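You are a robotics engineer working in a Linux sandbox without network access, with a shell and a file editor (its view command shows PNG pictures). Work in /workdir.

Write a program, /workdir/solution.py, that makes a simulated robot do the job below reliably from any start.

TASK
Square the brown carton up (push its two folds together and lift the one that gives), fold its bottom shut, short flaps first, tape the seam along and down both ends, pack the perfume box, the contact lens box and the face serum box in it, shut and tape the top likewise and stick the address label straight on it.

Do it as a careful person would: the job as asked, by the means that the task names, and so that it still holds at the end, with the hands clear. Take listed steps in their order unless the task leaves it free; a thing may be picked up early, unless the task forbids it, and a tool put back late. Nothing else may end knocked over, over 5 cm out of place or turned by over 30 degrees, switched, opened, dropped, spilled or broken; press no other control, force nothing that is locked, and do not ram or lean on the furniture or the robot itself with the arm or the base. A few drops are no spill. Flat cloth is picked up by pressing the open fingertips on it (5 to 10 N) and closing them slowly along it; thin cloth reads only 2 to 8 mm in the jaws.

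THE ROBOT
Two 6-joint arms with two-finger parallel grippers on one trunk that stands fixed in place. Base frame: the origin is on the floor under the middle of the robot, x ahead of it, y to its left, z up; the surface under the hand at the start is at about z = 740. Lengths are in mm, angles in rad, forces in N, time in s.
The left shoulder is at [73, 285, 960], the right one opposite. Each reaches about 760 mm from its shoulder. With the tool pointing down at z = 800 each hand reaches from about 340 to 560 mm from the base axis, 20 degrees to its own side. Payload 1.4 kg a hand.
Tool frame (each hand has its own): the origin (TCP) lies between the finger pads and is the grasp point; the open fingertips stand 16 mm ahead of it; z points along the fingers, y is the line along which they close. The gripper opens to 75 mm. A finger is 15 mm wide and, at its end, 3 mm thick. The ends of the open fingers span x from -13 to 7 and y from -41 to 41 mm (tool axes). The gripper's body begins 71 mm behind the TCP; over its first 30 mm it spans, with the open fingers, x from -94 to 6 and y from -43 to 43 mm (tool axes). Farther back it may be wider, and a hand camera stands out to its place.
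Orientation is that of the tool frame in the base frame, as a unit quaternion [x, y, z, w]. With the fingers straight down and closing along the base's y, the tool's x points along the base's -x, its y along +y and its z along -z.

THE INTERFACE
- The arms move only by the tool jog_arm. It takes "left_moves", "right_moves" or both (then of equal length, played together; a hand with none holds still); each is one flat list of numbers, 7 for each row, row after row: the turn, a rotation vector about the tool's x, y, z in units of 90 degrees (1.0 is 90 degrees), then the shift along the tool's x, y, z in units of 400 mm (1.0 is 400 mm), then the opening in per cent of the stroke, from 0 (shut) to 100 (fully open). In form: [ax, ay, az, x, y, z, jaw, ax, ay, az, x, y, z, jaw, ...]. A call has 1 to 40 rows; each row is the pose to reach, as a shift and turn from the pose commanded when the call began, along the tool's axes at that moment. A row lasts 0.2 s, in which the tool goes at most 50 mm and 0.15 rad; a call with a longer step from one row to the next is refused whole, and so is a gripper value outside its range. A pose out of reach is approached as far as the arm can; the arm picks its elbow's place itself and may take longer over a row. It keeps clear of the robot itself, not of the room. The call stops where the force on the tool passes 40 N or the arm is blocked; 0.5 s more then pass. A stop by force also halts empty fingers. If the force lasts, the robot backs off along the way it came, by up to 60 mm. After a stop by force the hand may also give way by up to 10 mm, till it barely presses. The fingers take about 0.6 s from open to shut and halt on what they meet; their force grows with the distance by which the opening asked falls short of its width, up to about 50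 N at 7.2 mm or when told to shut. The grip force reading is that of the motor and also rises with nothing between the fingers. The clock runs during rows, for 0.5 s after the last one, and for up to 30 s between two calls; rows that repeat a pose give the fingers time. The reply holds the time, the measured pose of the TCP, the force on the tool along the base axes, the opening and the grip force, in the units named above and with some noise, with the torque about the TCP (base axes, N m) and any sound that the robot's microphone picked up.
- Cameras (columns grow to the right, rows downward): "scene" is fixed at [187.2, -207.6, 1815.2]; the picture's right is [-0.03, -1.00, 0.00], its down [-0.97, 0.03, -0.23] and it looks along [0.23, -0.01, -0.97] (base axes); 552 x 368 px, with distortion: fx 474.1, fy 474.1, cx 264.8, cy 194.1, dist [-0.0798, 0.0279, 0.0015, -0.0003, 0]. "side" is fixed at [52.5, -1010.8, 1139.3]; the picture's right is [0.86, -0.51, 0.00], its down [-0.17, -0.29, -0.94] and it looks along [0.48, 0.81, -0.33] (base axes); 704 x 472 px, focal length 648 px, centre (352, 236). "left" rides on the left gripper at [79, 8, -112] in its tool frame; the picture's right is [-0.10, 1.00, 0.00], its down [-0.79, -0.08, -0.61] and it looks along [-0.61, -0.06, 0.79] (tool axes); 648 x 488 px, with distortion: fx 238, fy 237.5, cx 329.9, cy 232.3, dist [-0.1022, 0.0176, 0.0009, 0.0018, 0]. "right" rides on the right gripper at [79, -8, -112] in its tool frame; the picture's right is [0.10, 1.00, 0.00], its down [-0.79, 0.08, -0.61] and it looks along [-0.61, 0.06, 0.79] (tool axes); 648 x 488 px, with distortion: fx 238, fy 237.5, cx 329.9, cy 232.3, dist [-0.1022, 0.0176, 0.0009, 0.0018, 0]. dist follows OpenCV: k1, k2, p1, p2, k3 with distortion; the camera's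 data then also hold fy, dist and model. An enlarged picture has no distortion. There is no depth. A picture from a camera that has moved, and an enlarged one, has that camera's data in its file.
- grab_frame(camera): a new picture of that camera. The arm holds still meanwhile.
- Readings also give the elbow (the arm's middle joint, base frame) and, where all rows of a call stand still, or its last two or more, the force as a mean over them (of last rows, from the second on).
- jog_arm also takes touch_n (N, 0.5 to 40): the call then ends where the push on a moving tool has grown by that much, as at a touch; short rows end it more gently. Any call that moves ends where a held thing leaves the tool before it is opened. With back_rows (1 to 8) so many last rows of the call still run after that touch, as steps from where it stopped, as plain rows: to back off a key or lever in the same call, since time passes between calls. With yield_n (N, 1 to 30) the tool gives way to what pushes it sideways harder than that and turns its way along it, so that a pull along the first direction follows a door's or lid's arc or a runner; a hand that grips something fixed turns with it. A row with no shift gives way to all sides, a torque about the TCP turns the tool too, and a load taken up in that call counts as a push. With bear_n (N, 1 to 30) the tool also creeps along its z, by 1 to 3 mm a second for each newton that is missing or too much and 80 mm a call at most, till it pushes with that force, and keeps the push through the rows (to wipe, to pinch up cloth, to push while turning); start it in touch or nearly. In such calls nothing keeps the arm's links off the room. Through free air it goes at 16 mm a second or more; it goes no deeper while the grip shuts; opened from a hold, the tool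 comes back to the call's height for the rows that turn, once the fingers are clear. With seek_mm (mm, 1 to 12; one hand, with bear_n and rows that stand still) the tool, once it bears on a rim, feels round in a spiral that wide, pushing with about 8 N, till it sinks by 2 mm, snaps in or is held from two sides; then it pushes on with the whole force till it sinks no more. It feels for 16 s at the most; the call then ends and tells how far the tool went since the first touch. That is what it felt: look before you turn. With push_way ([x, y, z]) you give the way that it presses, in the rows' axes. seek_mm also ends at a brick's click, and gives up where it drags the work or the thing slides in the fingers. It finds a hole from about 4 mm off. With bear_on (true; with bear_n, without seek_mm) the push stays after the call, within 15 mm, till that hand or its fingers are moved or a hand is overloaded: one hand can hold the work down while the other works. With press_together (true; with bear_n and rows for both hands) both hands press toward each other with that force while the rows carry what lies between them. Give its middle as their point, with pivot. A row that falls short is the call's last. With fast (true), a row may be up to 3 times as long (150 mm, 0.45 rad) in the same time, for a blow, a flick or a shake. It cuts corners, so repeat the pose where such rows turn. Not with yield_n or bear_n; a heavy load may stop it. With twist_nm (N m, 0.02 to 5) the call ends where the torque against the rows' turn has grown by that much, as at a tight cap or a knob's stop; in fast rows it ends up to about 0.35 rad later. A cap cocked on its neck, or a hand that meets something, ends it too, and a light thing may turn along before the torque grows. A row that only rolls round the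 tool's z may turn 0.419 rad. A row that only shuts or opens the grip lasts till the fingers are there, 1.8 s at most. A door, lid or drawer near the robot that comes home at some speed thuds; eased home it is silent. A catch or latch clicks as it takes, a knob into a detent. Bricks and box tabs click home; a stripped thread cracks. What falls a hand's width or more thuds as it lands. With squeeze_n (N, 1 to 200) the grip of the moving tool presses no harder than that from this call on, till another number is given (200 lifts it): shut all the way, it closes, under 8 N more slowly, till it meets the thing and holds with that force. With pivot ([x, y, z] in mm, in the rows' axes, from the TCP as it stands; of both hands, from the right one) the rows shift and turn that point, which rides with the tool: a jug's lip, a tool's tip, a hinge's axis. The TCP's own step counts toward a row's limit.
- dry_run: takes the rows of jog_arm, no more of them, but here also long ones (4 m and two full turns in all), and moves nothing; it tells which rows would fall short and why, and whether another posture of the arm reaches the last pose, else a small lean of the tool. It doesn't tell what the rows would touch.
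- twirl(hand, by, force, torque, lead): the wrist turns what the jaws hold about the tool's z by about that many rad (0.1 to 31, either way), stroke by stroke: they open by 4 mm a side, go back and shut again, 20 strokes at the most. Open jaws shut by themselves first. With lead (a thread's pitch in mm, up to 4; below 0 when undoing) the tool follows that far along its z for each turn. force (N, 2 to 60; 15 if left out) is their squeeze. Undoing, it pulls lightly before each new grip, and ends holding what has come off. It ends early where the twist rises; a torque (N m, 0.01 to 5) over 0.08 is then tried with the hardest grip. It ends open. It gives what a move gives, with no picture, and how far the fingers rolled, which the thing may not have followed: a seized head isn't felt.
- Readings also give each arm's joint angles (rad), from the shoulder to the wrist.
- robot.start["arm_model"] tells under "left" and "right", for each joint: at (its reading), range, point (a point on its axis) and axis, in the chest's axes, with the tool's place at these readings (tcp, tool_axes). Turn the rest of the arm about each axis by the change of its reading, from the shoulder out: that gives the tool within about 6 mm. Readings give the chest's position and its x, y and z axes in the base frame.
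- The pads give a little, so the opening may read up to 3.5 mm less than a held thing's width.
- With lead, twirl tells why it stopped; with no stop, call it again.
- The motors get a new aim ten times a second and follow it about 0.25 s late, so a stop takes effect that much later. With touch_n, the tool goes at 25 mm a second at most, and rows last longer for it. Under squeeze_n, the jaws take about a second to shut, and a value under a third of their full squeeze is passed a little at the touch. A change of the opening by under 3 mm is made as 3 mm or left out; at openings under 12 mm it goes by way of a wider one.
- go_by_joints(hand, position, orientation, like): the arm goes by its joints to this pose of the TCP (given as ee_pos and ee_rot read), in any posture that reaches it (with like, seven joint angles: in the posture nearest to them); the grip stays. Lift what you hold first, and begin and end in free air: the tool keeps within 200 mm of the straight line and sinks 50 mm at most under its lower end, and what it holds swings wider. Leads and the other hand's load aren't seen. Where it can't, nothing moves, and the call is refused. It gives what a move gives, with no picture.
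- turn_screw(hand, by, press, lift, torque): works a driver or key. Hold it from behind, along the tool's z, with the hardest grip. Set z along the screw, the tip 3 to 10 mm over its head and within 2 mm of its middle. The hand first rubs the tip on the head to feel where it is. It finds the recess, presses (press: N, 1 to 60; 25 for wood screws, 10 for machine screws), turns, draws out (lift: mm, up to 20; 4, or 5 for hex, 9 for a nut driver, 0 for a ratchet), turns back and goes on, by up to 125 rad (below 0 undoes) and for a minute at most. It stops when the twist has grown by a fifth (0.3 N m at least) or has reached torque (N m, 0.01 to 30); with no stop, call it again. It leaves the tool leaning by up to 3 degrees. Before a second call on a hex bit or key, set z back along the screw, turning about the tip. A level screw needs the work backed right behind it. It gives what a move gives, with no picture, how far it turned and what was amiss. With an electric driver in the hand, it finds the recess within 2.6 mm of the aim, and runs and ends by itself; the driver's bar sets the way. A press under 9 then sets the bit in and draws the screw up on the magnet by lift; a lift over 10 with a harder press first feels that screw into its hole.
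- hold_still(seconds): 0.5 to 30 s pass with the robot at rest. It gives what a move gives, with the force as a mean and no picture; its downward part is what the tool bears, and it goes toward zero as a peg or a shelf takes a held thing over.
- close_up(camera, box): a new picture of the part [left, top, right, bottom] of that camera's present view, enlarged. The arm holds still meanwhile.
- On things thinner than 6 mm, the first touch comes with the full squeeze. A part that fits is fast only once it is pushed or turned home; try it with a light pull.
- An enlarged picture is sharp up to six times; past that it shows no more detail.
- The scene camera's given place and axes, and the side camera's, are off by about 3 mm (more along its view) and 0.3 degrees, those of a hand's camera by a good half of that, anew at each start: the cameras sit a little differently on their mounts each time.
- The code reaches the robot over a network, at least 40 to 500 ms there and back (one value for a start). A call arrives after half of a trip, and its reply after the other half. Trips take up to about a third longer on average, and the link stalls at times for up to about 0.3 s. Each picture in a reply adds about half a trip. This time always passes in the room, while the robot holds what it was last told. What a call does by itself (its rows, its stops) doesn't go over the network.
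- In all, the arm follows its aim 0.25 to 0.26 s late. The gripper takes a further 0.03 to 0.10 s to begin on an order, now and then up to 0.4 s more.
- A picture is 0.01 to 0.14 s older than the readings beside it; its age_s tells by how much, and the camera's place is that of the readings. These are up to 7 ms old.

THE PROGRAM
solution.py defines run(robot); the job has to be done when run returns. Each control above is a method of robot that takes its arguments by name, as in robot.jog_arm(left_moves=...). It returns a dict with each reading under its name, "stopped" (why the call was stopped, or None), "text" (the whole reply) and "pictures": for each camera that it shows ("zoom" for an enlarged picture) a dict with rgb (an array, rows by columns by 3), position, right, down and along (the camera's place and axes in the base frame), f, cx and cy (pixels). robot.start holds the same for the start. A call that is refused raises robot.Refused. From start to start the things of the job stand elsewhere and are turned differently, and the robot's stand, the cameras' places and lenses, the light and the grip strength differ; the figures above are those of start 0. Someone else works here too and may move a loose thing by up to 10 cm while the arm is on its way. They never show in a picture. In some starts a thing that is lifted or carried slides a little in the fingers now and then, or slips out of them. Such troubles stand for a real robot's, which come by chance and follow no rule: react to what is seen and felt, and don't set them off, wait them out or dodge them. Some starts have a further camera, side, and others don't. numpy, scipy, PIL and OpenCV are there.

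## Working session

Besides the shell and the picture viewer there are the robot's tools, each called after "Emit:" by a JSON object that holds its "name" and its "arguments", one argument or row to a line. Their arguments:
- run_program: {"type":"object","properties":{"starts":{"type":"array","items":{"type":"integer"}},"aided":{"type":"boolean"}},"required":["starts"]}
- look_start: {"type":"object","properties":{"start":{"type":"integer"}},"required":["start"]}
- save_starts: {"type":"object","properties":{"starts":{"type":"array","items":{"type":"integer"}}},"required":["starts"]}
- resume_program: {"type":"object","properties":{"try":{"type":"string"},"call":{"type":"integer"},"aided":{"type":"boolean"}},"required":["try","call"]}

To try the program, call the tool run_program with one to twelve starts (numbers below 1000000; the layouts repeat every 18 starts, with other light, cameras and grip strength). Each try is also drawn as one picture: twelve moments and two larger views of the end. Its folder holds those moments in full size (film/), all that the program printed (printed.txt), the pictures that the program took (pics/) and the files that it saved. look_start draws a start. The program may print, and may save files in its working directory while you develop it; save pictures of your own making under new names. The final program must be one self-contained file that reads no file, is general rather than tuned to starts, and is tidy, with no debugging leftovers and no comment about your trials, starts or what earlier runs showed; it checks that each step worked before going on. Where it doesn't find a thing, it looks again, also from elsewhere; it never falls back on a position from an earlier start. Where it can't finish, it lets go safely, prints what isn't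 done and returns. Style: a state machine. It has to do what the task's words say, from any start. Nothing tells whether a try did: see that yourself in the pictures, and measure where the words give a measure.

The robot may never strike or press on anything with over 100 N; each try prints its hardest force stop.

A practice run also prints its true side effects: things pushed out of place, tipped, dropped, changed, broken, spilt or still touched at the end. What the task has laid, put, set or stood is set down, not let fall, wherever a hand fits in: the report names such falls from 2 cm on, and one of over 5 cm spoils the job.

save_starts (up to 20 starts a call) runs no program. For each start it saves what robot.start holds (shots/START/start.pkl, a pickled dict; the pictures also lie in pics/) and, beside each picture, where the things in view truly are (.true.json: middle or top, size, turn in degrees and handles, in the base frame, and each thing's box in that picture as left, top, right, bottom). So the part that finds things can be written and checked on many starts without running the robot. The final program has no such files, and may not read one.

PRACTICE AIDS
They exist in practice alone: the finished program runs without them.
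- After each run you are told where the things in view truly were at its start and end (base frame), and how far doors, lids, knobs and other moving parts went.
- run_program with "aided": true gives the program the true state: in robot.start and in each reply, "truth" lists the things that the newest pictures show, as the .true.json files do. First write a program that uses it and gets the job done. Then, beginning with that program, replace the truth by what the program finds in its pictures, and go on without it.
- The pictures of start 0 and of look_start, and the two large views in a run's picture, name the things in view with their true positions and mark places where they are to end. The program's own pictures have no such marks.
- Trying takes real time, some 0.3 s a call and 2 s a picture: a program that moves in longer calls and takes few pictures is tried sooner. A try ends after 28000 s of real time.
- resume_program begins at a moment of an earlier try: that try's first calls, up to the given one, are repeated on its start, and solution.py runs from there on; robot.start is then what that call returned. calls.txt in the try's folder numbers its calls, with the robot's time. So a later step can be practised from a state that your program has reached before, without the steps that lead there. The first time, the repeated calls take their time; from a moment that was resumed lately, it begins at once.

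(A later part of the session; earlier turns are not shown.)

```bash
cd /workdir && ls && ls dev && wc -l dev/*.py && cat dev/exp0.py
```

```text
__pycache__
dev
mk.sh
pics
runs
shots
solution.py
start0
v.py
arms.py
body.py
cam.py
carton.py
exp.py
exp0.py
eyes.py
fake.py
flat.py
kin.py
moves.py
off.py
rig.py
rig0.py
x_flip.py
  196 dev/arms.py
   57 dev/body.py
  153 dev/cam.py
   51 dev/carton.py
   63 dev/exp.py
   25 dev/exp0.py
   87 dev/eyes.py
   34 dev/fake.py
   66 dev/flat.py
  126 dev/kin.py
   30 dev/moves.py
   23 dev/off.py
  112 dev/rig.py
  106 dev/rig0.py
   38 dev/x_flip.py
 1167 total
def run(robot):
    g=Rig(robot,('012','a'));a=g.a;boxes=g.boxes()
    P={LEFT:vec(334,-50,749),RIGHT:vec(380,-250,752.5)};R={LEFT:down(-20,0,-12),RIGHT:down(0,0,12)}
    def press(h):
        p=P[h];a.travel(h,placed(R[h],p+25*Z),boxes,keep=10,jaws={h:0});a.move(h,placed(R[h],p+6*Z),speed=40);a.settle({h:placed(R[h],p+6*Z)});a.shift(h,-11*Z,speed=20)
    def drag(h,tag):
        p0=a.at(h)[:3,3];dp=(p0-a.aim(h)[:3,3])
        a.shift(h,8*X,speed=20);p1=a.at(h)[:3,3];F1=a.force(h)
        a.shift(h,-16*X,speed=20);p2=a.at(h)[:3,3];F2=a.force(h);a.shift(h,8*X,speed=30)
        log(tag,h,'dp',dp,f'moved {p1[0]-p0[0]:.1f} {p2[0]-p1[0]:.1f}',F1,F2)
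    press(LEFT);drag(LEFT,'alone');press(RIGHT);drag(RIGHT,'both');drag(LEFT,'both');a.shift(LEFT,40*Z);drag(RIGHT,'alone');a.shift(RIGHT,40*Z)
    # rigid box between two tips
    c=vec(357,194,760);others=g.boxes(('perfume box',))
    a.travel(RIGHT,PARK[RIGHT],boxes)
    a.travel(LEFT,pose(down(-61),c+70*Z),boxes,jaws={LEFT:100});a.shift(LEFT,-68*Z,speed=60);a.grip(LEFT,0,squeeze_n=8);a.shift(LEFT,50*Z)
    c=vec(350,85,760);u=Y
    a.move(LEFT,pose(down(-90),c+50*Z));a.shift(LEFT,-48*Z,speed=50);a.grip(LEFT,75,squeeze_n=200);a.shift(LEFT,70*Z);a.grip(LEFT,0)
    def tips(out,up=0):
        o={}
        for h,s in((LEFT,1),(RIGHT,-1)):
            n=-s*u;z=unit(n-Z);o[h]=[placed(frame(z,-X),c+s*u*(44+out)+up*Z,vec(-1.5,0,16))]
        return o
    for h in HANDS: a.travel(h,tips(25,10)[h][0],others,keep=8)
    a.follow(tips(6),speed=40);a.follow(tips(-6),speed=20);g.show('sq');a.follow(tips(-6,20),speed=20);g.show('up')
    log(g.angles('').get('perfume box'));a.follow(tips(-6),speed=20);a.follow(tips(25,10),speed=30)
```

```bash
cd /workdir && cat dev/kin.py dev/body.py dev/carton.py dev/arms.py
```

```text
import numpy as np
import cv2
from scipy.optimize import least_squares
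from scipy.spatial.transform import Rotation as Rot

# ---------------------------------------------------------------- geometry

X, Y, Z = np.eye(3)
DEG = np.pi / 180
LEFT, RIGHT = "left", "right"


def vec(*a):
    return np.array(a, float)


def unit(v):
    v = np.asarray(v, float)
    return v / np.linalg.norm(v)


def wrap(a):
    return (a + np.pi) % (2 * np.pi) - np.pi


def rot(axis, angle):
    return cv2.Rodrigues(unit(axis) * angle)[0]


def rotvec(R):
    return Rot.from_matrix(R).as_rotvec()


def pose(R, p):
    T = np.eye(4)
    T[:3, :3], T[:3, 3] = R, p
    return T


def inv(T):
    return pose(T[:3, :3].T, -T[:3, :3].T @ T[:3, 3])


def apply(T, p):
    return np.asarray(p, float) @ T[:3, :3].T + T[:3, 3]


def shifted(T, d):
    return pose(T[:3, :3], T[:3, 3] + d)


def turned(T, axis, angle, about):
    R = rot(axis, angle)
    return pose(R @ T[:3, :3], about + R @ (T[:3, 3] - about))


def frame(z, x):
    """Axes with the given z, and x as near to the given one as can be."""
    z = unit(z)
    x = unit(x - z * np.dot(x, z))
    return np.column_stack([x, np.cross(z, x), z])


def blend(A, B, s):
    R = A[:3, :3] @ cv2.Rodrigues(rotvec(A[:3, :3].T @ B[:3, :3]) * s)[0]
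    return pose(R, A[:3, 3] + s * (B[:3, 3] - A[:3, 3]))


def apart(A, B):
    """Distance and angle between two poses."""
    c = (np.trace(A[:3, :3].T @ B[:3, :3]) - 1) / 2
    return np.linalg.norm(A[:3, 3] - B[:3, 3]), np.arccos(np.clip(c, -1, 1))


# ---------------------------------------------------------------- arm model

SIDE = {LEFT: 1.0, RIGHT: -1.0}
MOUNT = {LEFT: vec(60, 300, 960), RIGHT: vec(60, -300, 960)}
SHOULDER, UPPER, FORE, WRIST, HAND, OFFSET, BEND = 20.0, 264.0, 252.2, 74.0, 166.3, 44.0, 0.2402
Q_LOW = vec(-2.583, -1.536, 0.035, -1.536, 0.035, -2.059)
Q_HIGH = vec(3.019, 2.059, 2.96, 1.536, 3.107, 2.059)


def chain(hand, q):
    """Tool pose, joint points and joint axes at the six joint angles q."""
    s = SIDE[hand]
    radial = vec(np.cos(q[0]), -s * np.sin(q[0]), 0)
    normal = vec(-radial[1], radial[0], 0)

    def way(a):
        return radial * np.sin(a) + Z * np.cos(a)

    p1 = MOUNT[hand] + SHOULDER * radial
    p2 = p1 + UPPER * way(q[1])
    p3 = p2 + FORE * way(q[1] + q[2] - BEND)
    pitch = q[1] + q[2] + q[3]
    p4 = p3 + WRIST * way(pitch)
    back = way(pitch + np.pi / 2)
    z = way(pitch) * np.sin(q[4]) - s * normal * np.cos(q[4])
    side = vec(z[1] * back[2] - z[2] * back[1], z[2] * back[0] - z[0] * back[2], z[0] * back[1] - z[1] * back[0])
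    x = back * np.cos(q[5]) - s * side * np.sin(q[5])
    y = side * np.cos(q[5]) + s * back * np.sin(q[5])
    T = pose(np.column_stack([x, y, z]), p4 + HAND * z + OFFSET * x)
    return T, np.array([MOUNT[hand], p1, p2, p3, p4, p4]), np.array([-s * Z, normal, normal, normal, -s * back, -s * z])


def solve(hand, T):
    """Joint angles for a tool pose (elbow up), and how far they are from their ends (rad; below 0: out of reach)."""
    s = SIDE[hand]
    x, z = T[:3, 0], T[:3, 2]
    w = T[:3, 3] - HAND * z - OFFSET * x - MOUNT[hand]
    yaw = np.arctan2(w[1], w[0])
    radial = vec(np.cos(yaw), np.sin(yaw), 0)
    normal = vec(-radial[1], radial[0], 0)
    pitch = np.arctan2(z @ radial, z[2]) % (2 * np.pi)
    r = w @ radial - SHOULDER - WRIST * np.sin(pitch)
    h = w[2] - WRIST * np.cos(pitch)
    c = (r * r + h * h - UPPER ** 2 - FORE ** 2) / (2 * UPPER * FORE)
    elbow = np.arccos(np.clip(c, -1, 1))
    q1 = np.arctan2(r, h) - np.arctan2(FORE * np.sin(elbow), UPPER + FORE * np.cos(elbow))
    q2 = elbow + BEND
    back = radial * np.cos(pitch) - Z * np.sin(pitch)
    q5 = np.arctan2(s * (T[:3, 1] @ back), x @ back)
    q = vec(-s * yaw, q1, q2, wrap(pitch - q1 - q2), np.arccos(np.clip(-s * (z @ normal), -1, 1)), q5)
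    stretch = elbow - 0.3 if c < 1 else -0.3 - (c - 1)
    return q, min(np.min(q - Q_LOW), np.min(Q_HIGH - q), stretch)

# ---------------------------------------------------------------- shapes and clearance

TABLE = 740.0
TIP = vec(0, 0, 16)
# Balls (x, y, z, radius) in the tool frame; a finger's y counts from its inner face.
FINGER = np.array([
    (3, 1.5, 14, 2), (-6, 1.5, 14, 2), (2, 3, 0, 4), (-10, 3, 4, 3), (-21, 3, -2, 3), (0, 6, -15, 6), (-17, 5, -16, 6),
    (-34, 4, -16, 4), (-2, 9, -32, 8), (-22, 8, -33, 9), (-48, 5, -31, 5), (-3, 17, -50, 9), (-25, 12, -50, 11),
    (-48, 8, -49, 9), (-66, 5, -43, 6), (-82, 4, -50, 6), (-98, 3, -53, 6)], float)
PALM = np.array(
    [(x, y, -74, 13) for x in (-6, -31, -57, -83) for y in (-31, 0, 31)]
    + [(-44, 0, z, 31) for z in (-95, -118, -142, -166)] + [(-84, 0, -96, 16)]
    + [(x, 0, -122, 8) for x in (-5, 15, 35, 55)] + [(85, 0, -120, 23)], float)


def hand_balls(gap):
    one = FINGER + vec(0, gap / 2, 0, 0)
    return np.vstack([one, one * vec(1, -1, 1, 1), PALM])


def arm_balls(hand, q):
    _, p, axes = chain(hand, q)
    away = SIDE[hand] * axes[4]
    balls = [np.r_[p[4] + 46 * away, 34], np.r_[(p[3] + p[4]) / 2 + 30 * away, 32], np.r_[p[3], 42]]
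    balls += [np.r_[p[2] + s * (p[3] - p[2]), 42] for s in (0, 0.2, 0.4, 0.6, 0.8)]
    return np.array(balls)


def balls_at(hand, T, gap, load=None):
    """The balls of hand, load and arm with the tool at T, in the base frame."""
    b = hand_balls(gap) if load is None else np.vstack([hand_balls(gap), load])
    return np.vstack([np.column_stack([apply(T, b[:, :3]), b[:, 3]]), arm_balls(hand, solve(hand, T)[0])])


def box_distance(T, half, balls):
    d = np.abs((balls[:, :3] - T[:3, 3]) @ T[:3, :3]) - half
    return np.linalg.norm(np.maximum(d, 0), axis=1) + np.minimum(d.max(1), 0) - balls[:, 3]


def clearance(balls, boxes):
    return min([box_distance(T, half, balls).min() for T, half in boxes], default=999.0)


def ball_clearance(a, b):
    return (np.linalg.norm(a[:, None, :3] - b[None, :, :3], axis=2) - a[:, None, 3] - b[None, :, 3]).min()


def own_clearance(hand, T, balls):
    """How far the hand and wrist stay from their own upper arm."""
    _, p, _ = chain(hand, solve(hand, T)[0])
    return ball_clearance(balls[:-5], np.array([np.r_[p[1] + s * (p[2] - p[1]), 36] for s in (0, 0.2, 0.4, 0.6)]))


def block(x, y, yaw, size, foot=TABLE):
    """An upright box as (pose of its middle, half sizes)."""
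    return pose(rot(Z, yaw), (x, y, foot + size[2] / 2)), np.array(size, float) / 2

# ---------------------------------------------------------------- the opened carton

LONG, WIDE, BOARD, FLAP = 210.0, 150.0, 3.6, 76.8
BOTTOM, LID = -1, 1
WALL_HALF, FLAP_HALF = (50.4, 46.8), (102.5, 72.0)
HALF = vec(LONG / 2 + BOARD, WALL_HALF[0] + BOARD / 2, WIDE / 2 + BOARD)


class Carton:
    """Pose and shape. Its frame: origin in the middle, x along the long walls, y toward the lid, z from wall 0 to wall 2.

    Walls 0 and 2 are the long ones, 1 (at +x) and 3 the short ones. skew is the angle between walls 0 and 3;
    flaps[end][wall] is 0 in line with the wall and 90 degrees when shut.
    """

    def __init__(self, T, skew=np.pi / 2, flaps=None):
        self.T, self.skew = T, skew
        self.flaps = {end: np.zeros(4) if flaps is None else np.array(flaps[end], float) for end in (BOTTOM, LID)}

    def copy(self, T=None):
        return Carton(self.T if T is None else T, self.skew, self.flaps)

    def wall(self, i):
        """The middle of a wall's board, its direction round the carton and its outward normal, in the carton's frame."""
        slant = vec(np.cos(self.skew), 0, np.sin(self.skew))
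        along = (X, slant, -X, -slant)[i]
        out = vec(along[2], 0, -along[0])
        middle = (-WIDE / 2 * slant, LONG / 2 * X, WIDE / 2 * slant, -LONG / 2 * X)[i]
        return middle + BOARD / 2 * out, along, out

    def flap(self, end, i, angle=None):
        """The middle of a flap's crease, the crease's direction, the flap's direction and its outer normal."""
        middle, along, out = self.wall(i)
        a = self.flaps[end][i] if angle is None else angle
        return (middle + end * WALL_HALF[i % 2] * Y, along,
                end * Y * np.cos(a) - out * np.sin(a), out * np.cos(a) + end * Y * np.sin(a))

    def panels(self):
        """Walls, bottom flaps and lid flaps as boxes in the base frame."""
        boxes = []
        for i in range(4):
            middle, along, out = self.wall(i)
            boxes.append((pose(np.column_stack([along, np.cross(out, along), out]), middle),
                          vec((LONG, WIDE)[i % 2] / 2, WALL_HALF[i % 2], BOARD / 2)))
        for end in (BOTTOM, LID):
            for i in range(4):
                crease, along, way, out = self.flap(end, i)
                boxes.append((pose(np.column_stack([along, np.cross(out, along), out]), crease + way * FLAP / 2),
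                              vec(FLAP_HALF[i % 2], FLAP / 2, BOARD / 2)))
        return [(self.T @ T, half) for T, half in boxes]

# ---------------------------------------------------------------- moving the arms

HANDS = (LEFT, RIGHT)
OTHER = {LEFT: RIGHT, RIGHT: LEFT}
STROKE = 75.0
BODY = [block(30, 0, 0, (260, 850, 125))] + [block(*MOUNT[h][:2], 0, (104, 92, 250)) for h in HANDS]
TOP = pose(np.eye(3), (900, 0, TABLE - 50)), vec(780, 1500, 50)


class Trouble(Exception):
    """A step can't go on as planned."""


def down(yaw=0.0, pitch=0.0, roll=0.0):
    """Tool axes pointing down, turned by yaw; the fingers lean outward by pitch and to the left by roll (degrees)."""
    return rot(Z, yaw * DEG) @ rot(Y, -pitch * DEG) @ rot(X, roll * DEG) @ np.diag([-1.0, 1, -1])


def placed(R, point, on_tool=TIP):
    """The tool pose with axes R that puts a point of the tool at a given place."""
    return pose(R, np.asarray(point, float) - R @ np.asarray(on_tool, float))


class Arms:
    """Both arms, in true poses: what the motors read is corrected by each arm's joint offsets and shift."""

    def __init__(self, robot):
        self.robot, self.reading = robot, robot.start
        self.fix = {h: np.zeros(9) for h in HANDS}
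        self.sent = {h: self.raw(h) for h in HANDS}
        self.jaw = {h: 100.0 for h in HANDS}
        self.load = {h: None for h in HANDS}
        self.random = np.random.default_rng(0)

    def raw(self, hand):
        return pose(Rot.from_quat(self.reading[hand + "_ee_rot"]).as_matrix(), self.reading[hand + "_ee_pos"])

    def joints(self, hand):
        return np.delete(np.array(self.reading[hand + "_joint angles"], float), 2)

    def true(self, hand, T, fix=None):
        fix = self.fix[hand] if fix is None else fix
        return shifted(chain(hand, solve(hand, T)[0] + fix[:6])[0], fix[6:])

    def solve(self, hand, T):
        """The motors' angles for a true pose, and their distance from the joints' ends."""
        q, margin = solve(hand, shifted(T, -self.fix[hand][6:]))
        own = q - self.fix[hand][:6]
        return own, min(margin, np.min(own - Q_LOW), np.min(Q_HIGH - own))

    def forward(self, hand, q):
        return shifted(chain(hand, q + self.fix[hand][:6])[0], self.fix[hand][6:])

    def at(self, hand):
        return self.true(hand, self.raw(hand))

    def aim(self, hand):
        return self.true(hand, self.sent[hand])

    def gap(self, hand):
        return float(self.reading[hand + "_finger_gap"])

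    def force(self, hand):
        return np.array(self.reading.get(hand + "_mean force", self.reading[hand + "_wrist_force"]), float)

    def balls(self, hand, T=None, gap=None):
        T = self.at(hand) if T is None else T
        return balls_at(hand, T, self.gap(hand) if gap is None else gap, self.load[hand])

    def rest(self, seconds=0.5):
        self.reading = self.robot.hold_still(seconds=seconds)

    def play(self, paths, jaws=None, **options):
        """Plays true poses as rows. Returns why it was stopped, or None."""
        self.jaw.update(jaws or {})
        count = max(map(len, paths.values()))
        raws = {}
        for hand, path in paths.items():
            solved = [self.solve(hand, T) for T in path]
            if min(margin for _, margin in solved) < 0:
                raise Trouble(f"the {hand} hand can't reach that far")
            raws[hand] = [chain(hand, q)[0] for q, _ in solved]
            raws[hand] += raws[hand][-1:] * (count - len(path))
        for first in range(0, count, 40):
            rows = {}
            for hand, path in raws.items():
                steps = [inv(self.sent[hand]) @ T for T in path[first:first + 40]]
                rows[hand + "_moves"] = [float(v) for D in steps
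                                         for v in (*rotvec(D[:3, :3]) / (np.pi / 2), *D[:3, 3] / 400, self.jaw[hand])]
            self.reading = self.robot.jog_arm(**rows, **options)
            stopped, short = self.reading["stopped"], "out of reach" in self.reading["text"]
            for hand, path in raws.items():
                self.sent[hand] = self.raw(hand) if stopped or short else path[:first + 40][-1]
            if short:
                raise Trouble("an arm fell short of its way")
            if stopped:
                return stopped
        return None

    def follow(self, ways, speed=150.0, spin=0.5, jaws=None, **options):
        """Takes each hand from its aim through its poses, all in step, setting off and arriving gently."""
        count = max(map(len, ways.values()))
        ways = {h: [self.aim(h)] + list(w) + list(w[-1:]) * (count - len(w)) for h, w in ways.items()}
        times = [0.0]
        for i in range(count):
            need = 1e-4
            for hand, way in ways.items():
                far, turn = apart(way[i], way[i + 1])
                swing = np.abs(self.solve(hand, way[i])[0] - self.solve(hand, way[i + 1])[0]).max()
                need = max(need, far / min(speed, 220), turn / min(spin, 0.65), swing / 0.8)
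            times.append(times[-1] + need)
        rows = int(np.ceil(times[-1] / 0.2)) + (1 if times[-1] > 0.4 else 0)
        pace = np.ones(rows)
        pace[[0, -1]] = 0.5
        moments = np.interp(np.cumsum(pace) / pace.sum() * times[-1], times, np.arange(count + 1))
        legs = np.minimum(moments.astype(int), count - 1)
        paths = {h: [blend(w[i], w[i + 1], m - i) for i, m in zip(legs, moments)] for h, w in ways.items()}
        return self.play(paths, jaws, **options)

    def move(self, hand, *way, **options):
        return self.follow({hand: way}, **options)

    def shift(self, hand, by, **options):
        return self.move(hand, shifted(self.aim(hand), np.asarray(by, float)), **options)

    def grip(self, hand, opening, **options):
        """Opens or shuts the fingers to so many mm."""
        return self.play({hand: [self.aim(hand)]}, {hand: float(np.clip(opening / STROKE * 100, 0, 100))}, **options)

    def settle(self, goals, within=0.6, tries=3):
        """Trims the aims till the hands are read at their goals."""
        for _ in range(tries):
            off = {h: T for h, T in goals.items()
                   if apart(T, self.at(h))[0] > within or apart(T, self.at(h))[1] > within / 100}
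            if not off:
                return
            self.follow({h: [T @ inv(self.at(h)) @ self.aim(h)] for h, T in off.items()})

    def room(self, hand, T, boxes, others, gap=None):
        """How far hand, load and arm stay from the boxes, the table, the trunk and the other arm's balls."""
        balls = self.balls(hand, T, gap)
        return min(clearance(balls, boxes + [TOP] + BODY), ball_clearance(balls, others) - 10, own_clearance(hand, T, balls))

    def route(self, hand, goal, boxes, keep=20.0):
        """Poses that lead the hand by its joints to the goal, clear of everything."""
        others = self.balls(OTHER[hand])
        start = self.aim(hand)
        (first, _), (last, margin) = self.solve(hand, start), self.solve(hand, goal)
        if margin < 0:
            raise Trouble(f"the {hand} hand can't reach that far")
        ends = [(T, self.room(hand, T, boxes, others)) for T in (start, goal)]
        if ends[1][1] < 0:
            raise Trouble(f"no room for the {hand} hand there")

        def poses(a, b):
            n = int(np.abs(b - a).max() / 0.05) + 1
            return [self.forward(hand, a + (b - a) * (i + 1) / n) for i in range(n)]

        def clear(a, b):
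            way = poses(a, b)
            for T in way[len(way) // 2::2] + way[::2]:
                need = min([keep] + [room - 2 + 0.15 * apart(T, end)[0] for end, room in ends])
                if self.room(hand, T, boxes, others) < need:
                    return False
            return True

        def lifted(T, q):
            ups = [self.solve(hand, shifted(T, dz * Z + dx * X)) for dz in (60, 130, 210, 300) for dx in (0, -60)]
            return [q] + [up for up, margin in ups if margin > 0.02 and clear(q, up)]

        def length(stops):
            return sum(np.abs(b - a).max() for a, b in zip(stops[:-1], stops[1:]))

        def joined(stops):
            return [T for a, b in zip(stops[:-1], stops[1:]) for T in poses(a, b)]

        if clear(first, last):
            return poses(first, last)
        outs, ins = lifted(start, first), lifted(goal, last)
        for stops in sorted(([first, a, b, last] for a in outs for b in ins), key=length):
            if clear(stops[1], stops[2]):
                return joined(stops)
        for attempt in range(150):
            a, b = outs[self.random.integers(len(outs))], ins[self.random.integers(len(ins))]
            via = np.clip((a + b) / 2 + self.random.normal(0, 0.25 + attempt / 200, 6), Q_LOW + 0.15, Q_HIGH - 0.15)
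            same = np.abs(self.solve(hand, self.forward(hand, via))[0] - via).max() < 1e-3
            way = joined([first, a, via, b, last]) if same and clear(a, via) and clear(via, b) else None
            if way and min(self.solve(hand, T)[1] for T in way) > 0:
                return way
        raise Trouble(f"no clear way for the {hand} hand")

    def travel(self, hand, goal, boxes, keep=20.0, speed=220.0, spin=0.65, jaws=None):
        stopped = self.follow({hand: self.route(hand, goal, boxes, keep)}, speed, spin, jaws)
        if stopped:
            raise Trouble(f"the {hand} hand was stopped on its way: {stopped}")
```

```bash
cd /workdir && cat dev/rig.py dev/x_flip.py dev/moves.py dev/eyes.py dev/fake.py v.py mk.sh
```

```text
import pickle, time, os, glob
np.set_printoptions(precision=1,suppress=True,linewidth=200)
import sys,types
_m=types.ModuleType("sol");sys.modules["sol"]=_m
for _c in(View,Carton): setattr(_m,_c.__name__,_c);_c.__module__="sol"
_log=open('log.txt','w')
def log(*a): print(*a,file=_log,flush=True)
class Spy:
    """counts calls, keeps the truth, logs unusual reply text"""
    def __init__(s,r): s.r=r;s.n=0;s.start=r.start;s.truth=r.start.get('truth',[]);s.Refused=r.Refused;s.t=0
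    def __getattr__(s,k):
        def f(**kw):
            s.n+=1
            r=getattr(s.r,k)(**kw)
            if r.get('truth'): s.truth=r['truth']
            s.t=r.get('time',s.t)
            if k in('jog_arm','hold_still','go_by_joints'):
                for l in r['text'].split('\n'):
                    if l.strip() and not l.startswith(('stops so far','left_','right_','time','chest','left joints','right joints')): log(f'   TEXT[{s.n}]',l[:230])
            return r
        return f
_k=[0]
def keep(view,name):
    _k[0]+=1
    im=(view.rgb if hasattr(view,'rgb') else view)[:,:,::-1].copy();cv2.putText(im,name,(5,22),0,.7,(0,255,255),2)
    cv2.imwrite(f'v{_k[0]:03d}_{name}.png',im)
class Rig:
    def __init__(s,robot,resume=None):
        s.r=Spy(robot)
        if resume:
            d=pickle.load(open(glob.glob(f'/workdir/runs/{resume[0]}_*/{resume[1]}.ck')[0],'rb'))
            s.a=Arms.__new__(Arms);s.a.__dict__.update(d['a']);s.a.robot=s.r
            s.e=Eyes.__new__(Eyes);s.e.__dict__.update(d['e']);s.e.robot=s.r;s.e.arms=s.a
            s.r.n,s.m=d['n'],d['m']
        else:
            s.a=Arms(s.r);s.e=Eyes(s.r,s.a);s.m={}
            if 'side' in robot.start['pictures']: s.m['side']=View(robot.start['pictures']['side'])
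    def ck(s,name):
        s.a.rest()
        cut=lambda o:{k:v for k,v in o.__dict__.items() if k not in('robot','arms')}
        pickle.dump(dict(a=cut(s.a),e=cut(s.e),n=s.r.n,m=s.m),open(name+'.ck','wb'));print('CK',name,s.r.n);log('CK',name,s.r.n)
    def show(s,tag,hs=HANDS,F=None):
        for h in hs:
            M=s.a.at(h);C=s.a.aim(h);R=np.eye(3) if F is None else F[:3,:3]
            p=apply(M,TIP) if F is None else apply(inv(F)@M,TIP)
            log(f"{tag} t={s.r.t} {h[0]} tip",p,'dp',(M[:3,3]-C[:3,3])@R,'dr',rotvec(M[:3,:3]@C[:3,:3].T)@R/DEG,'F',s.a.force(h)@R,'gap',s.a.gap(h))
    def zoom(s,cam,at,r,name=None):
        if cam in HANDS:
            v=s.e.lens[cam];T=s.a.at(cam)@s.e.mount[cam]
        else:
            v=s.m['side'] if cam=='side' else s.e.lens[cam];T=v.T
        c=v.project(np.array(at,float),T);k=r*v.f[0]/np.linalg.norm(T[:3,3]-at);w,h=v.size
        b=[max(0,c[0]-k*1.5),max(0,c[1]-k),min(w,c[0]+k*1.5),min(h,c[1]+k)]
        if b[2]-b[0]<8 or b[3]-b[1]<8: b=[0,0,w,h]
        p=s.r.close_up(camera=cam,box=[int(x) for x in b])['pictures']['zoom']
        if name: keep(p['rgb'],name)
        return p
    def pic(s,cam,name=None):
        v=s.e.look(cam)
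        if name: keep(v,name)
        return v
    def things(s): return {t['name'].replace('brown carton','c'):t for t in s.r.truth}
    def angles(s,tag='',cam='scene'):
        if cam: s.r.grab_frame(camera=cam)
        T=s.things();c=T.get('c',{})
        log(tag,'carton',c.get('centre'),c.get('yaw'),c.get('tilt'),' '.join(sorted(f"{''.join(w[0] for w in k.split()[1:3])}={t['now']:.0f}" for k,t in T.items() if 'now' in t)))
        return T
    def setup(s):
        a,e=s.a,s.e
        boxes=[block(500,0,0,(700,1600,80))]
        for h in HANDS:
            try: a.travel(h,PARK[h],boxes)
            except Trouble as x: log(x);a.travel(OTHER[h],PARK[OTHER[h]],boxes);a.travel(h,PARK[h],boxes)
        v=e.look('scene');C=guess_flat(v);s.m['scene']=v
        C,sh=fit_flat(e.zoom(apply(C,(75,0,10)),190),C);log('flat',C[:3,3],sh)
        s.m['C']=C;s.m['things']=s.angles('',None);mid=apply(C,(75,0,10))
        for h in HANDS:
            sights=[]
            for T in e.viewpoints(h,mid,boxes):
                a.travel(h,T,boxes);v=e.look(h)
                seen,share,N=fit_camera(v,C)
                if share>0.3: sights.append((v.raw,seen,N));e.calibrate(h,sights)
            log(h,len(sights),e.calibrate(h,sights),a.fix[h][:6]/DEG,a.fix[h][6:])
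            a.travel(h,PARK[h],boxes)
    def boxes(s,skip=()):
        out=[]
        for k,t in s.m['things'].items():
            if k in skip or 'size' not in t or 'centre' not in t or k=='c': continue
            out.append((pose(rot(Z,t['yaw']*DEG),t['centre']),np.array(t['size'])/2+0.5))
        if 'red tape gun' not in s.m['things'] and 'gun' not in skip: out.append(block(456,-495,22*DEG,(307,125,58)))
        return out
    def carton(s,tag=None,cams=('scene','side'),expect=None):
        """true carton state from the aid"""
        T={}
        for c in cams: s.r.grab_frame(camera=c);T.update(s.things())
        s.seen=T
        K=s.m['K'].copy() if 'K' in s.m else Carton(np.eye(4))
        N=('front','right','back','left')
        th=[T[k]['now'] for k in('c left wall','c right wall') if k in T]+[180-T[k]['now'] for k in('c back wall',) if k in T]
        if th: K.skew=np.mean(th)*DEG
        names=['c']+[f'c {n} wall' for n in N[1:]];miss=[]
        for end,w in((BOTTOM,'bottom'),(LID,'top')):
            for i,n in enumerate(N):
                k=f'c {n} {w} flap';names.append(k)
                if k in T: K.flaps[end][i]=T[k]['now']*DEG
                else: miss.append(n[0]+w[0])
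        P=[(b[0][:3,3],T[k]['centre']) for b,k in zip(K.copy(np.eye(4)).panels(),names) if k in T]
        A,B=(np.array(x,float) for x in zip(*P));R=Rot.align_vectors(B-B.mean(0),A-A.mean(0))[0].as_matrix()
        K.T=pose(R,B.mean(0)-R@A.mean(0));err=np.abs(apply(K.T,A)-B).max();s.m['K']=K
        if tag is not None: log(f'{tag} t={s.r.t} at',K.T[:3,3],'x',np.round(R[:,0]*100).astype(int),'y',np.round(R[:,1]*100).astype(int),f'skew {K.skew/DEG:.0f} B',np.round(K.flaps[BOTTOM]/DEG).astype(int),'L',np.round(K.flaps[LID]/DEG).astype(int),f'e{err:.0f}',' '.join(miss))
        return K
def axle(g,K,at,h,tilt,twist,out,yaw=0):
    """closed tip at a point of the short wall, leaning down by tilt; twist lifts one end of the tip's edge"""
    side=np.sign(K.T[1,0])*SIDE[h];m,along,o=K.wall(1 if side>0 else 3)
    p=apply(K.T,m+o*(1.8+out)+at[0]*Y+at[1]*along*side);n=-K.T[:3,:3]@o
    z=n*np.cos(tilt*DEG)-Z*np.sin(tilt*DEG);R=frame(z,np.cross(Z,n)*SIDE[h]*-1)
    R=rot(Z,twist*DEG*SIDE[h])@R
    c=vec(-1.5+6.5*np.clip(R[:,0]@n*10,-1,1),2*np.sign(R[:,1]@n),16)
    return placed(R,p,c)
def standing(x,y,yaw,up,xsign=-1):
    ux=rot(Z,yaw*DEG)@(xsign*Y);return pose(np.column_stack([ux,up*Z,np.cross(ux,up*Z)]),(x,y,TABLE+127))
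def on_table(K,T,up=0):
    low=min((B[2,3]-np.abs(B[2,:3])@h) for B,h in K.copy(T).panels())
    return shifted(T,Z*(TABLE-low+up))
def pinch(K,T,end,i,bend,sx,skewed=0,depth=22,off=0):
    """tool pose that holds a flap by its edge, the flap at angle bend"""
    crease,along,way,out=K.flap(end,i,bend*DEG)
    R=frame(-way,sx*along);R=R@rot(Y,skewed*DEG)
    return T@pose(R,crease+way*(FLAP-depth+16*0)+along*off)
def tumble(g,K,goal,end,boxes,hands=HANDS):
    a=g.a;i=2 if K.T[2,2]>0 else 0
    S=np.linspace(0,1,7);Ts=[on_table(K,blend(K.T,goal,s),8*min(1,4*s,4*(1-s))) for s in S]
    def steps(o):
        b0,b1,sx,sk,off=o;out=[]
        for s,T in zip(S,Ts):
            b=b0+(b1-b0)*s;N=K.copy(T);N.flaps[end][i]=b*DEG;P=N.panels();k=4+(4 if end==LID else 0)+i
            out.append((pinch(K,T,end,i,b,sx,sk,off=off),boxes,P[:k]+P[k+1:]))
        return out
    opts=sorted([(b0,b1,sx,sk,0) for b0 in(-20,-30,-40,-50) for b1 in(10,20,30,40) for sx in(1,-1) for sk in(0,15,-15,30,-30)],key=lambda o:abs(o[0]+25)+abs(o[1]-15)+abs(o[3]))
    ch={h:best(a,h,opts,steps,10,20) for h in hands};log('tumble',ch)
    h=max(hands,key=lambda h:ch[h][1]);o=ch[h][0];way=[s[0] for s in steps(o)]
    first=pinch(K,K.T,end,i,0,o[2],o[3]);first=pose(way[0][:3,:3],first[:3,3])
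    back=shifted(first,60*K.T[:3,1]*end)
    a.travel(h,back,boxes+K.panels(),keep=12,jaws={h:100});a.move(h,first,speed=60);g.zoom(h,first[:3,3],90,'pre')
    a.move(h,way[0],speed=25,jaws={h:45});a.grip(h,0,squeeze_n=15);g.show('pinched',[h]);g.carton('pinched');g.pic('side','pinched')
    for k in(1,3,5):
        a.move(h,*way[k:k+2],speed=70,spin=.4);g.show(str(k),[h]);N=g.carton(str(k));log('   off',apart(N.T,Ts[k+1])[0],apart(N.T,Ts[k+1])[1]/DEG);g.pic('side',str(k))
    a.grip(h,60,squeeze_n=200);T=a.aim(h);a.move(h,shifted(T,-55*T[:3,2]),speed=60)
    return g.carton('tumbled',expect=K.copy(Ts[-1]))

# ---------------------------------------------------------------- choosing postures

def score(arms, hand, steps, gap, enough=25.0, beat=-np.inf):
    """The least of reach margin (in half degrees) and clearance (mm) over steps: (pose, boxes to avoid, boxes the tip may touch)."""
    worst = enough
    for T, _, _ in steps:
        worst = min(worst, arms.solve(hand, T)[1] / DEG * 2)
        if worst <= beat:
            return worst
    for T, avoid, touch in steps:
        balls = arms.balls(hand, T, gap)
        depth = (balls[:, :3] - T[:3, 3]) @ T[:3, 2] + balls[:, 3]
        hind = balls[(depth < -12) | (np.arange(len(balls)) >= 2 * len(FINGER))]
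        worst = min(worst, clearance(balls, avoid + BODY), clearance(hind, touch + [TOP]), own_clearance(hand, T, balls))
        if worst <= beat:
            break
    return worst


def best(arms, hand, options, steps, gap, enough=25.0):
    """The first option whose steps have enough room, else the one with most."""
    top, chosen = -np.inf, None
    for option in options:
        value = score(arms, hand, steps(option), gap, enough, top)
        if value > top:
            top, chosen = value, option
        if top >= enough:
            break
    return chosen, top

# ---------------------------------------------------------------- cameras and calibration

PARK = {LEFT: pose(down(40), (260, 520, 1000)), RIGHT: pose(down(-40), (260, -520, 1000))}
FIX_SPREAD = np.r_[np.full(6, 2.5 * DEG), 10, 10, 6]
MODEL_SPREAD = np.r_[np.full(3, 0.25 * DEG), np.full(3, 1.2)]


class Eyes:
    """Takes pictures and gives each its camera's true pose."""

    def __init__(self, robot, arms):
        self.robot, self.arms = robot, arms
        pictures = robot.start["pictures"]
        self.mount = {h: inv(arms.raw(h)) @ View(pictures[h]).T for h in HANDS}
        self.lens = {name: View(pictures[name]) for name in (*HANDS, "scene")}
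        self.white = {}

    def look(self, camera):
        reply = self.robot.grab_frame(camera=camera)
        data = reply["pictures"][camera]
        if camera not in HANDS:
            view = View(data)
            self.white[camera] = view.white
            return view
        raw = View(data, white=np.ones(3)).T @ inv(self.mount[camera])
        view = View(data, self.arms.true(camera, raw) @ self.mount[camera])
        view.raw, view.mount = raw, self.mount[camera]
        view.hidden = own_hand(view, self.arms.gap(camera))
        return view

    def zoom(self, point, radius):
        """An enlarged scene picture round a point."""
        lens = self.lens["scene"]
        middle = lens.project(point)
        half = radius * lens.f[0] / np.linalg.norm(lens.T[:3, 3] - point) * vec(1.3, 1)
        box = np.r_[np.maximum(middle - half, 0), np.minimum(middle + half, lens.size)]
        reply = self.robot.close_up(camera="scene", box=[int(v) for v in box])
        return View(reply["pictures"]["zoom"], white=self.white["scene"])

    def viewpoints(self, hand, middle, boxes, count=7):
        """Poses from which the hand's camera sees a point, unlike enough to tell all joint offsets apart."""
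        arms, others = self.arms, self.arms.balls(OTHER[hand])
        choices = []
        for _ in range(4000):
            R = down(*arms.random.uniform((-100, -40, -55), (100, 40, 55)))
            sight = R @ unit(vec(-0.33, 0, 1.0))
            T = placed(R, middle - sight * arms.random.uniform(250, 360), self.mount[hand][:3, 3])
            if sight[2] < -0.6 and 200 < T[0, 3] < 540 and arms.solve(hand, T)[1] > 0.15:
                if arms.room(hand, T, boxes, others) > 60:
                    choices.append((T, self.sensitivity(hand, T)))
            if len(choices) == 60:
                break
        known, chosen = np.eye(9), []
        for _ in range(min(count, len(choices))):
            T, J = choices.pop(int(np.argmax([np.linalg.slogdet(known + J.T @ J)[1] for _, J in choices])))
            known += J.T @ J
            chosen.append(T)
        return sorted(chosen, key=lambda T: arms.solve(hand, T)[0][5])

    def sensitivity(self, hand, T):
        base = self.arms.true(hand, T, np.zeros(9)) @ self.mount[hand]
        moved = [self.arms.true(hand, T, step) @ self.mount[hand] for step in np.diag(FIX_SPREAD) / 10]
        return np.array([difference(base, M) / MODEL_SPREAD for M in moved]).T * 10

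    def calibrate(self, hand, sights):
        """Fits the arm's offsets to sights: (tool pose read, camera pose seen, that fit's normal matrix).

        Returns each sight's misfit.
        """
        spreads = [np.linalg.inv(normal / 9 + 1e-6 * np.eye(6)) + np.diag(MODEL_SPREAD ** 2) for _, _, normal in sights]
        weights = [np.linalg.inv(np.linalg.cholesky(spread)) for spread in spreads]

        def misses(x):
            rows = [weight @ difference(seen, self.arms.true(hand, raw, x * FIX_SPREAD) @ self.mount[hand])
                    for (raw, seen, _), weight in zip(sights, weights)]
            return np.concatenate(rows + [x])

        fit = least_squares(misses, self.arms.fix[hand] / FIX_SPREAD, loss="soft_l1", f_scale=2.0)
        self.arms.fix[hand] = fit.x * FIX_SPREAD
        return np.linalg.norm(fit.fun[:-9].reshape(-1, 6), axis=1)


def difference(A, B):
    """The turn and shift that lead from A to B, in A's axes."""
    D = inv(A) @ B
    return np.r_[rotvec(D[:3, :3]), D[:3, 3]]
#!/usr/bin/env python3
"""Runs solution.py against an ideal kinematic robot (no physics); pictures are blank."""
import sys,os,numpy as np,time
os.makedirs('/tmp/fake',exist_ok=True);os.chdir('/tmp/fake')
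G={'__name__':'sol_'};exec(compile(open('/workdir/solution.py').read(),'solution.py','exec'),G)
Rot,pose,Rig,View=G['Rot'],G['pose'],G['Rig'],G['View']
class Fake:
    class Refused(Exception): pass
    start={}
    def bind(s,a): s.T={h:a.sent[h].copy() for h in('left','right')};s.gap={h:a.jaw[h]*.75 for h in s.T};s.t=0;s.trace=[]
    def read(s):
        r={'stopped':None,'text':'','time':round(s.t,1)}
        for h,T in s.T.items():
            r[h+'_ee_pos']=T[:3,3];r[h+'_ee_rot']=Rot.from_matrix(T[:3,:3]).as_quat();r[h+'_finger_gap']=s.gap[h];r[h+'_wrist_force']=[0,0,0];r[h+'_grasp_force']=0;r[h+'_torque']=[0,0,0]
        return r
    def jog_arm(s,**k):
        for h in s.T:
            if h+'_moves' in k:
                rows=np.reshape(k[h+'_moves'],(-1,7));T0=s.T[h];last=T0;assert len(rows)<=40
                for r in rows:
                    T=T0@pose(Rot.from_rotvec(r[:3]*np.pi/2).as_matrix(),r[3:6]*400);d,an=G['apart'](T,last);last=T
                    assert d<=50 and an<=.15,(d,an)
                s.T[h]=T;s.gap[h]=rows[-1,6]*.75
        s.t+=.2*len(rows)+.7
        return s.read()
    def hold_still(s,seconds): s.t+=seconds;return s.read()
F=Fake();init=Rig.__init__
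def _init(s,robot,resume=None): init(s,robot,resume);F.bind(s.a);s.fake=True
Rig.__init__=_init
Rig.zoom=lambda *a,**k:None;Rig.pic=lambda *a,**k:None;Rig.angles=lambda *a,**k:{};Rig.ck=lambda *a:None;Rig.show=lambda *a,**k:None
Rig.carton=lambda s,*a,expect=None,**k:(s.m.__setitem__('K',expect) if expect is not None else None) or s.m['K'].copy()
t=time.time()
try: G['run'](F)
finally: print(open('log.txt').read()[-5000:]);print('cpu',round(time.time()-t,1),'sim',round(F.t))
#!/usr/bin/env python3
# v.py [run] [cols] [width] [pattern]: montage of saved v*.png of a run + log
import sys,glob,cv2,numpy as np
runs=sorted(glob.glob('/workdir/runs/*'))
r=runs[-1] if len(sys.argv)<2 or sys.argv[1]=='-' else glob.glob(f'/workdir/runs/{sys.argv[1]}_*')[0]
n=int(sys.argv[2]) if len(sys.argv)>2 else 3
w=int(sys.argv[3]) if len(sys.argv)>3 else 480
fs=sorted(glob.glob(r+'/v'+(sys.argv[4] if len(sys.argv)>4 else '')+'*.png'))
if not fs: cv2.imwrite('/tmp/a.png',np.zeros((8,8,3),np.uint8))
if fs:
    ims=[cv2.resize(cv2.imread(f),(w,w*2//3),interpolation=cv2.INTER_AREA) for f in fs]
    ims=[(255*(i/255.)**0.75).astype(np.uint8) for i in ims]
    ims+=[np.zeros_like(ims[0])]*(-len(ims)%n)
    cv2.imwrite('/tmp/a.png',np.vstack([np.hstack(ims[i:i+n]) for i in range(0,len(ims),n)]))
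if len(sys.argv)<=4: print(r);print(open(r+'/log.txt').read())
#!/bin/bash
cd /workdir; cat dev/kin.py dev/cam.py dev/body.py dev/flat.py dev/carton.py dev/arms.py dev/eyes.py dev/moves.py dev/rig.py ${1:-dev/exp.py} > solution.py; python3 -m py_compile solution.py
```

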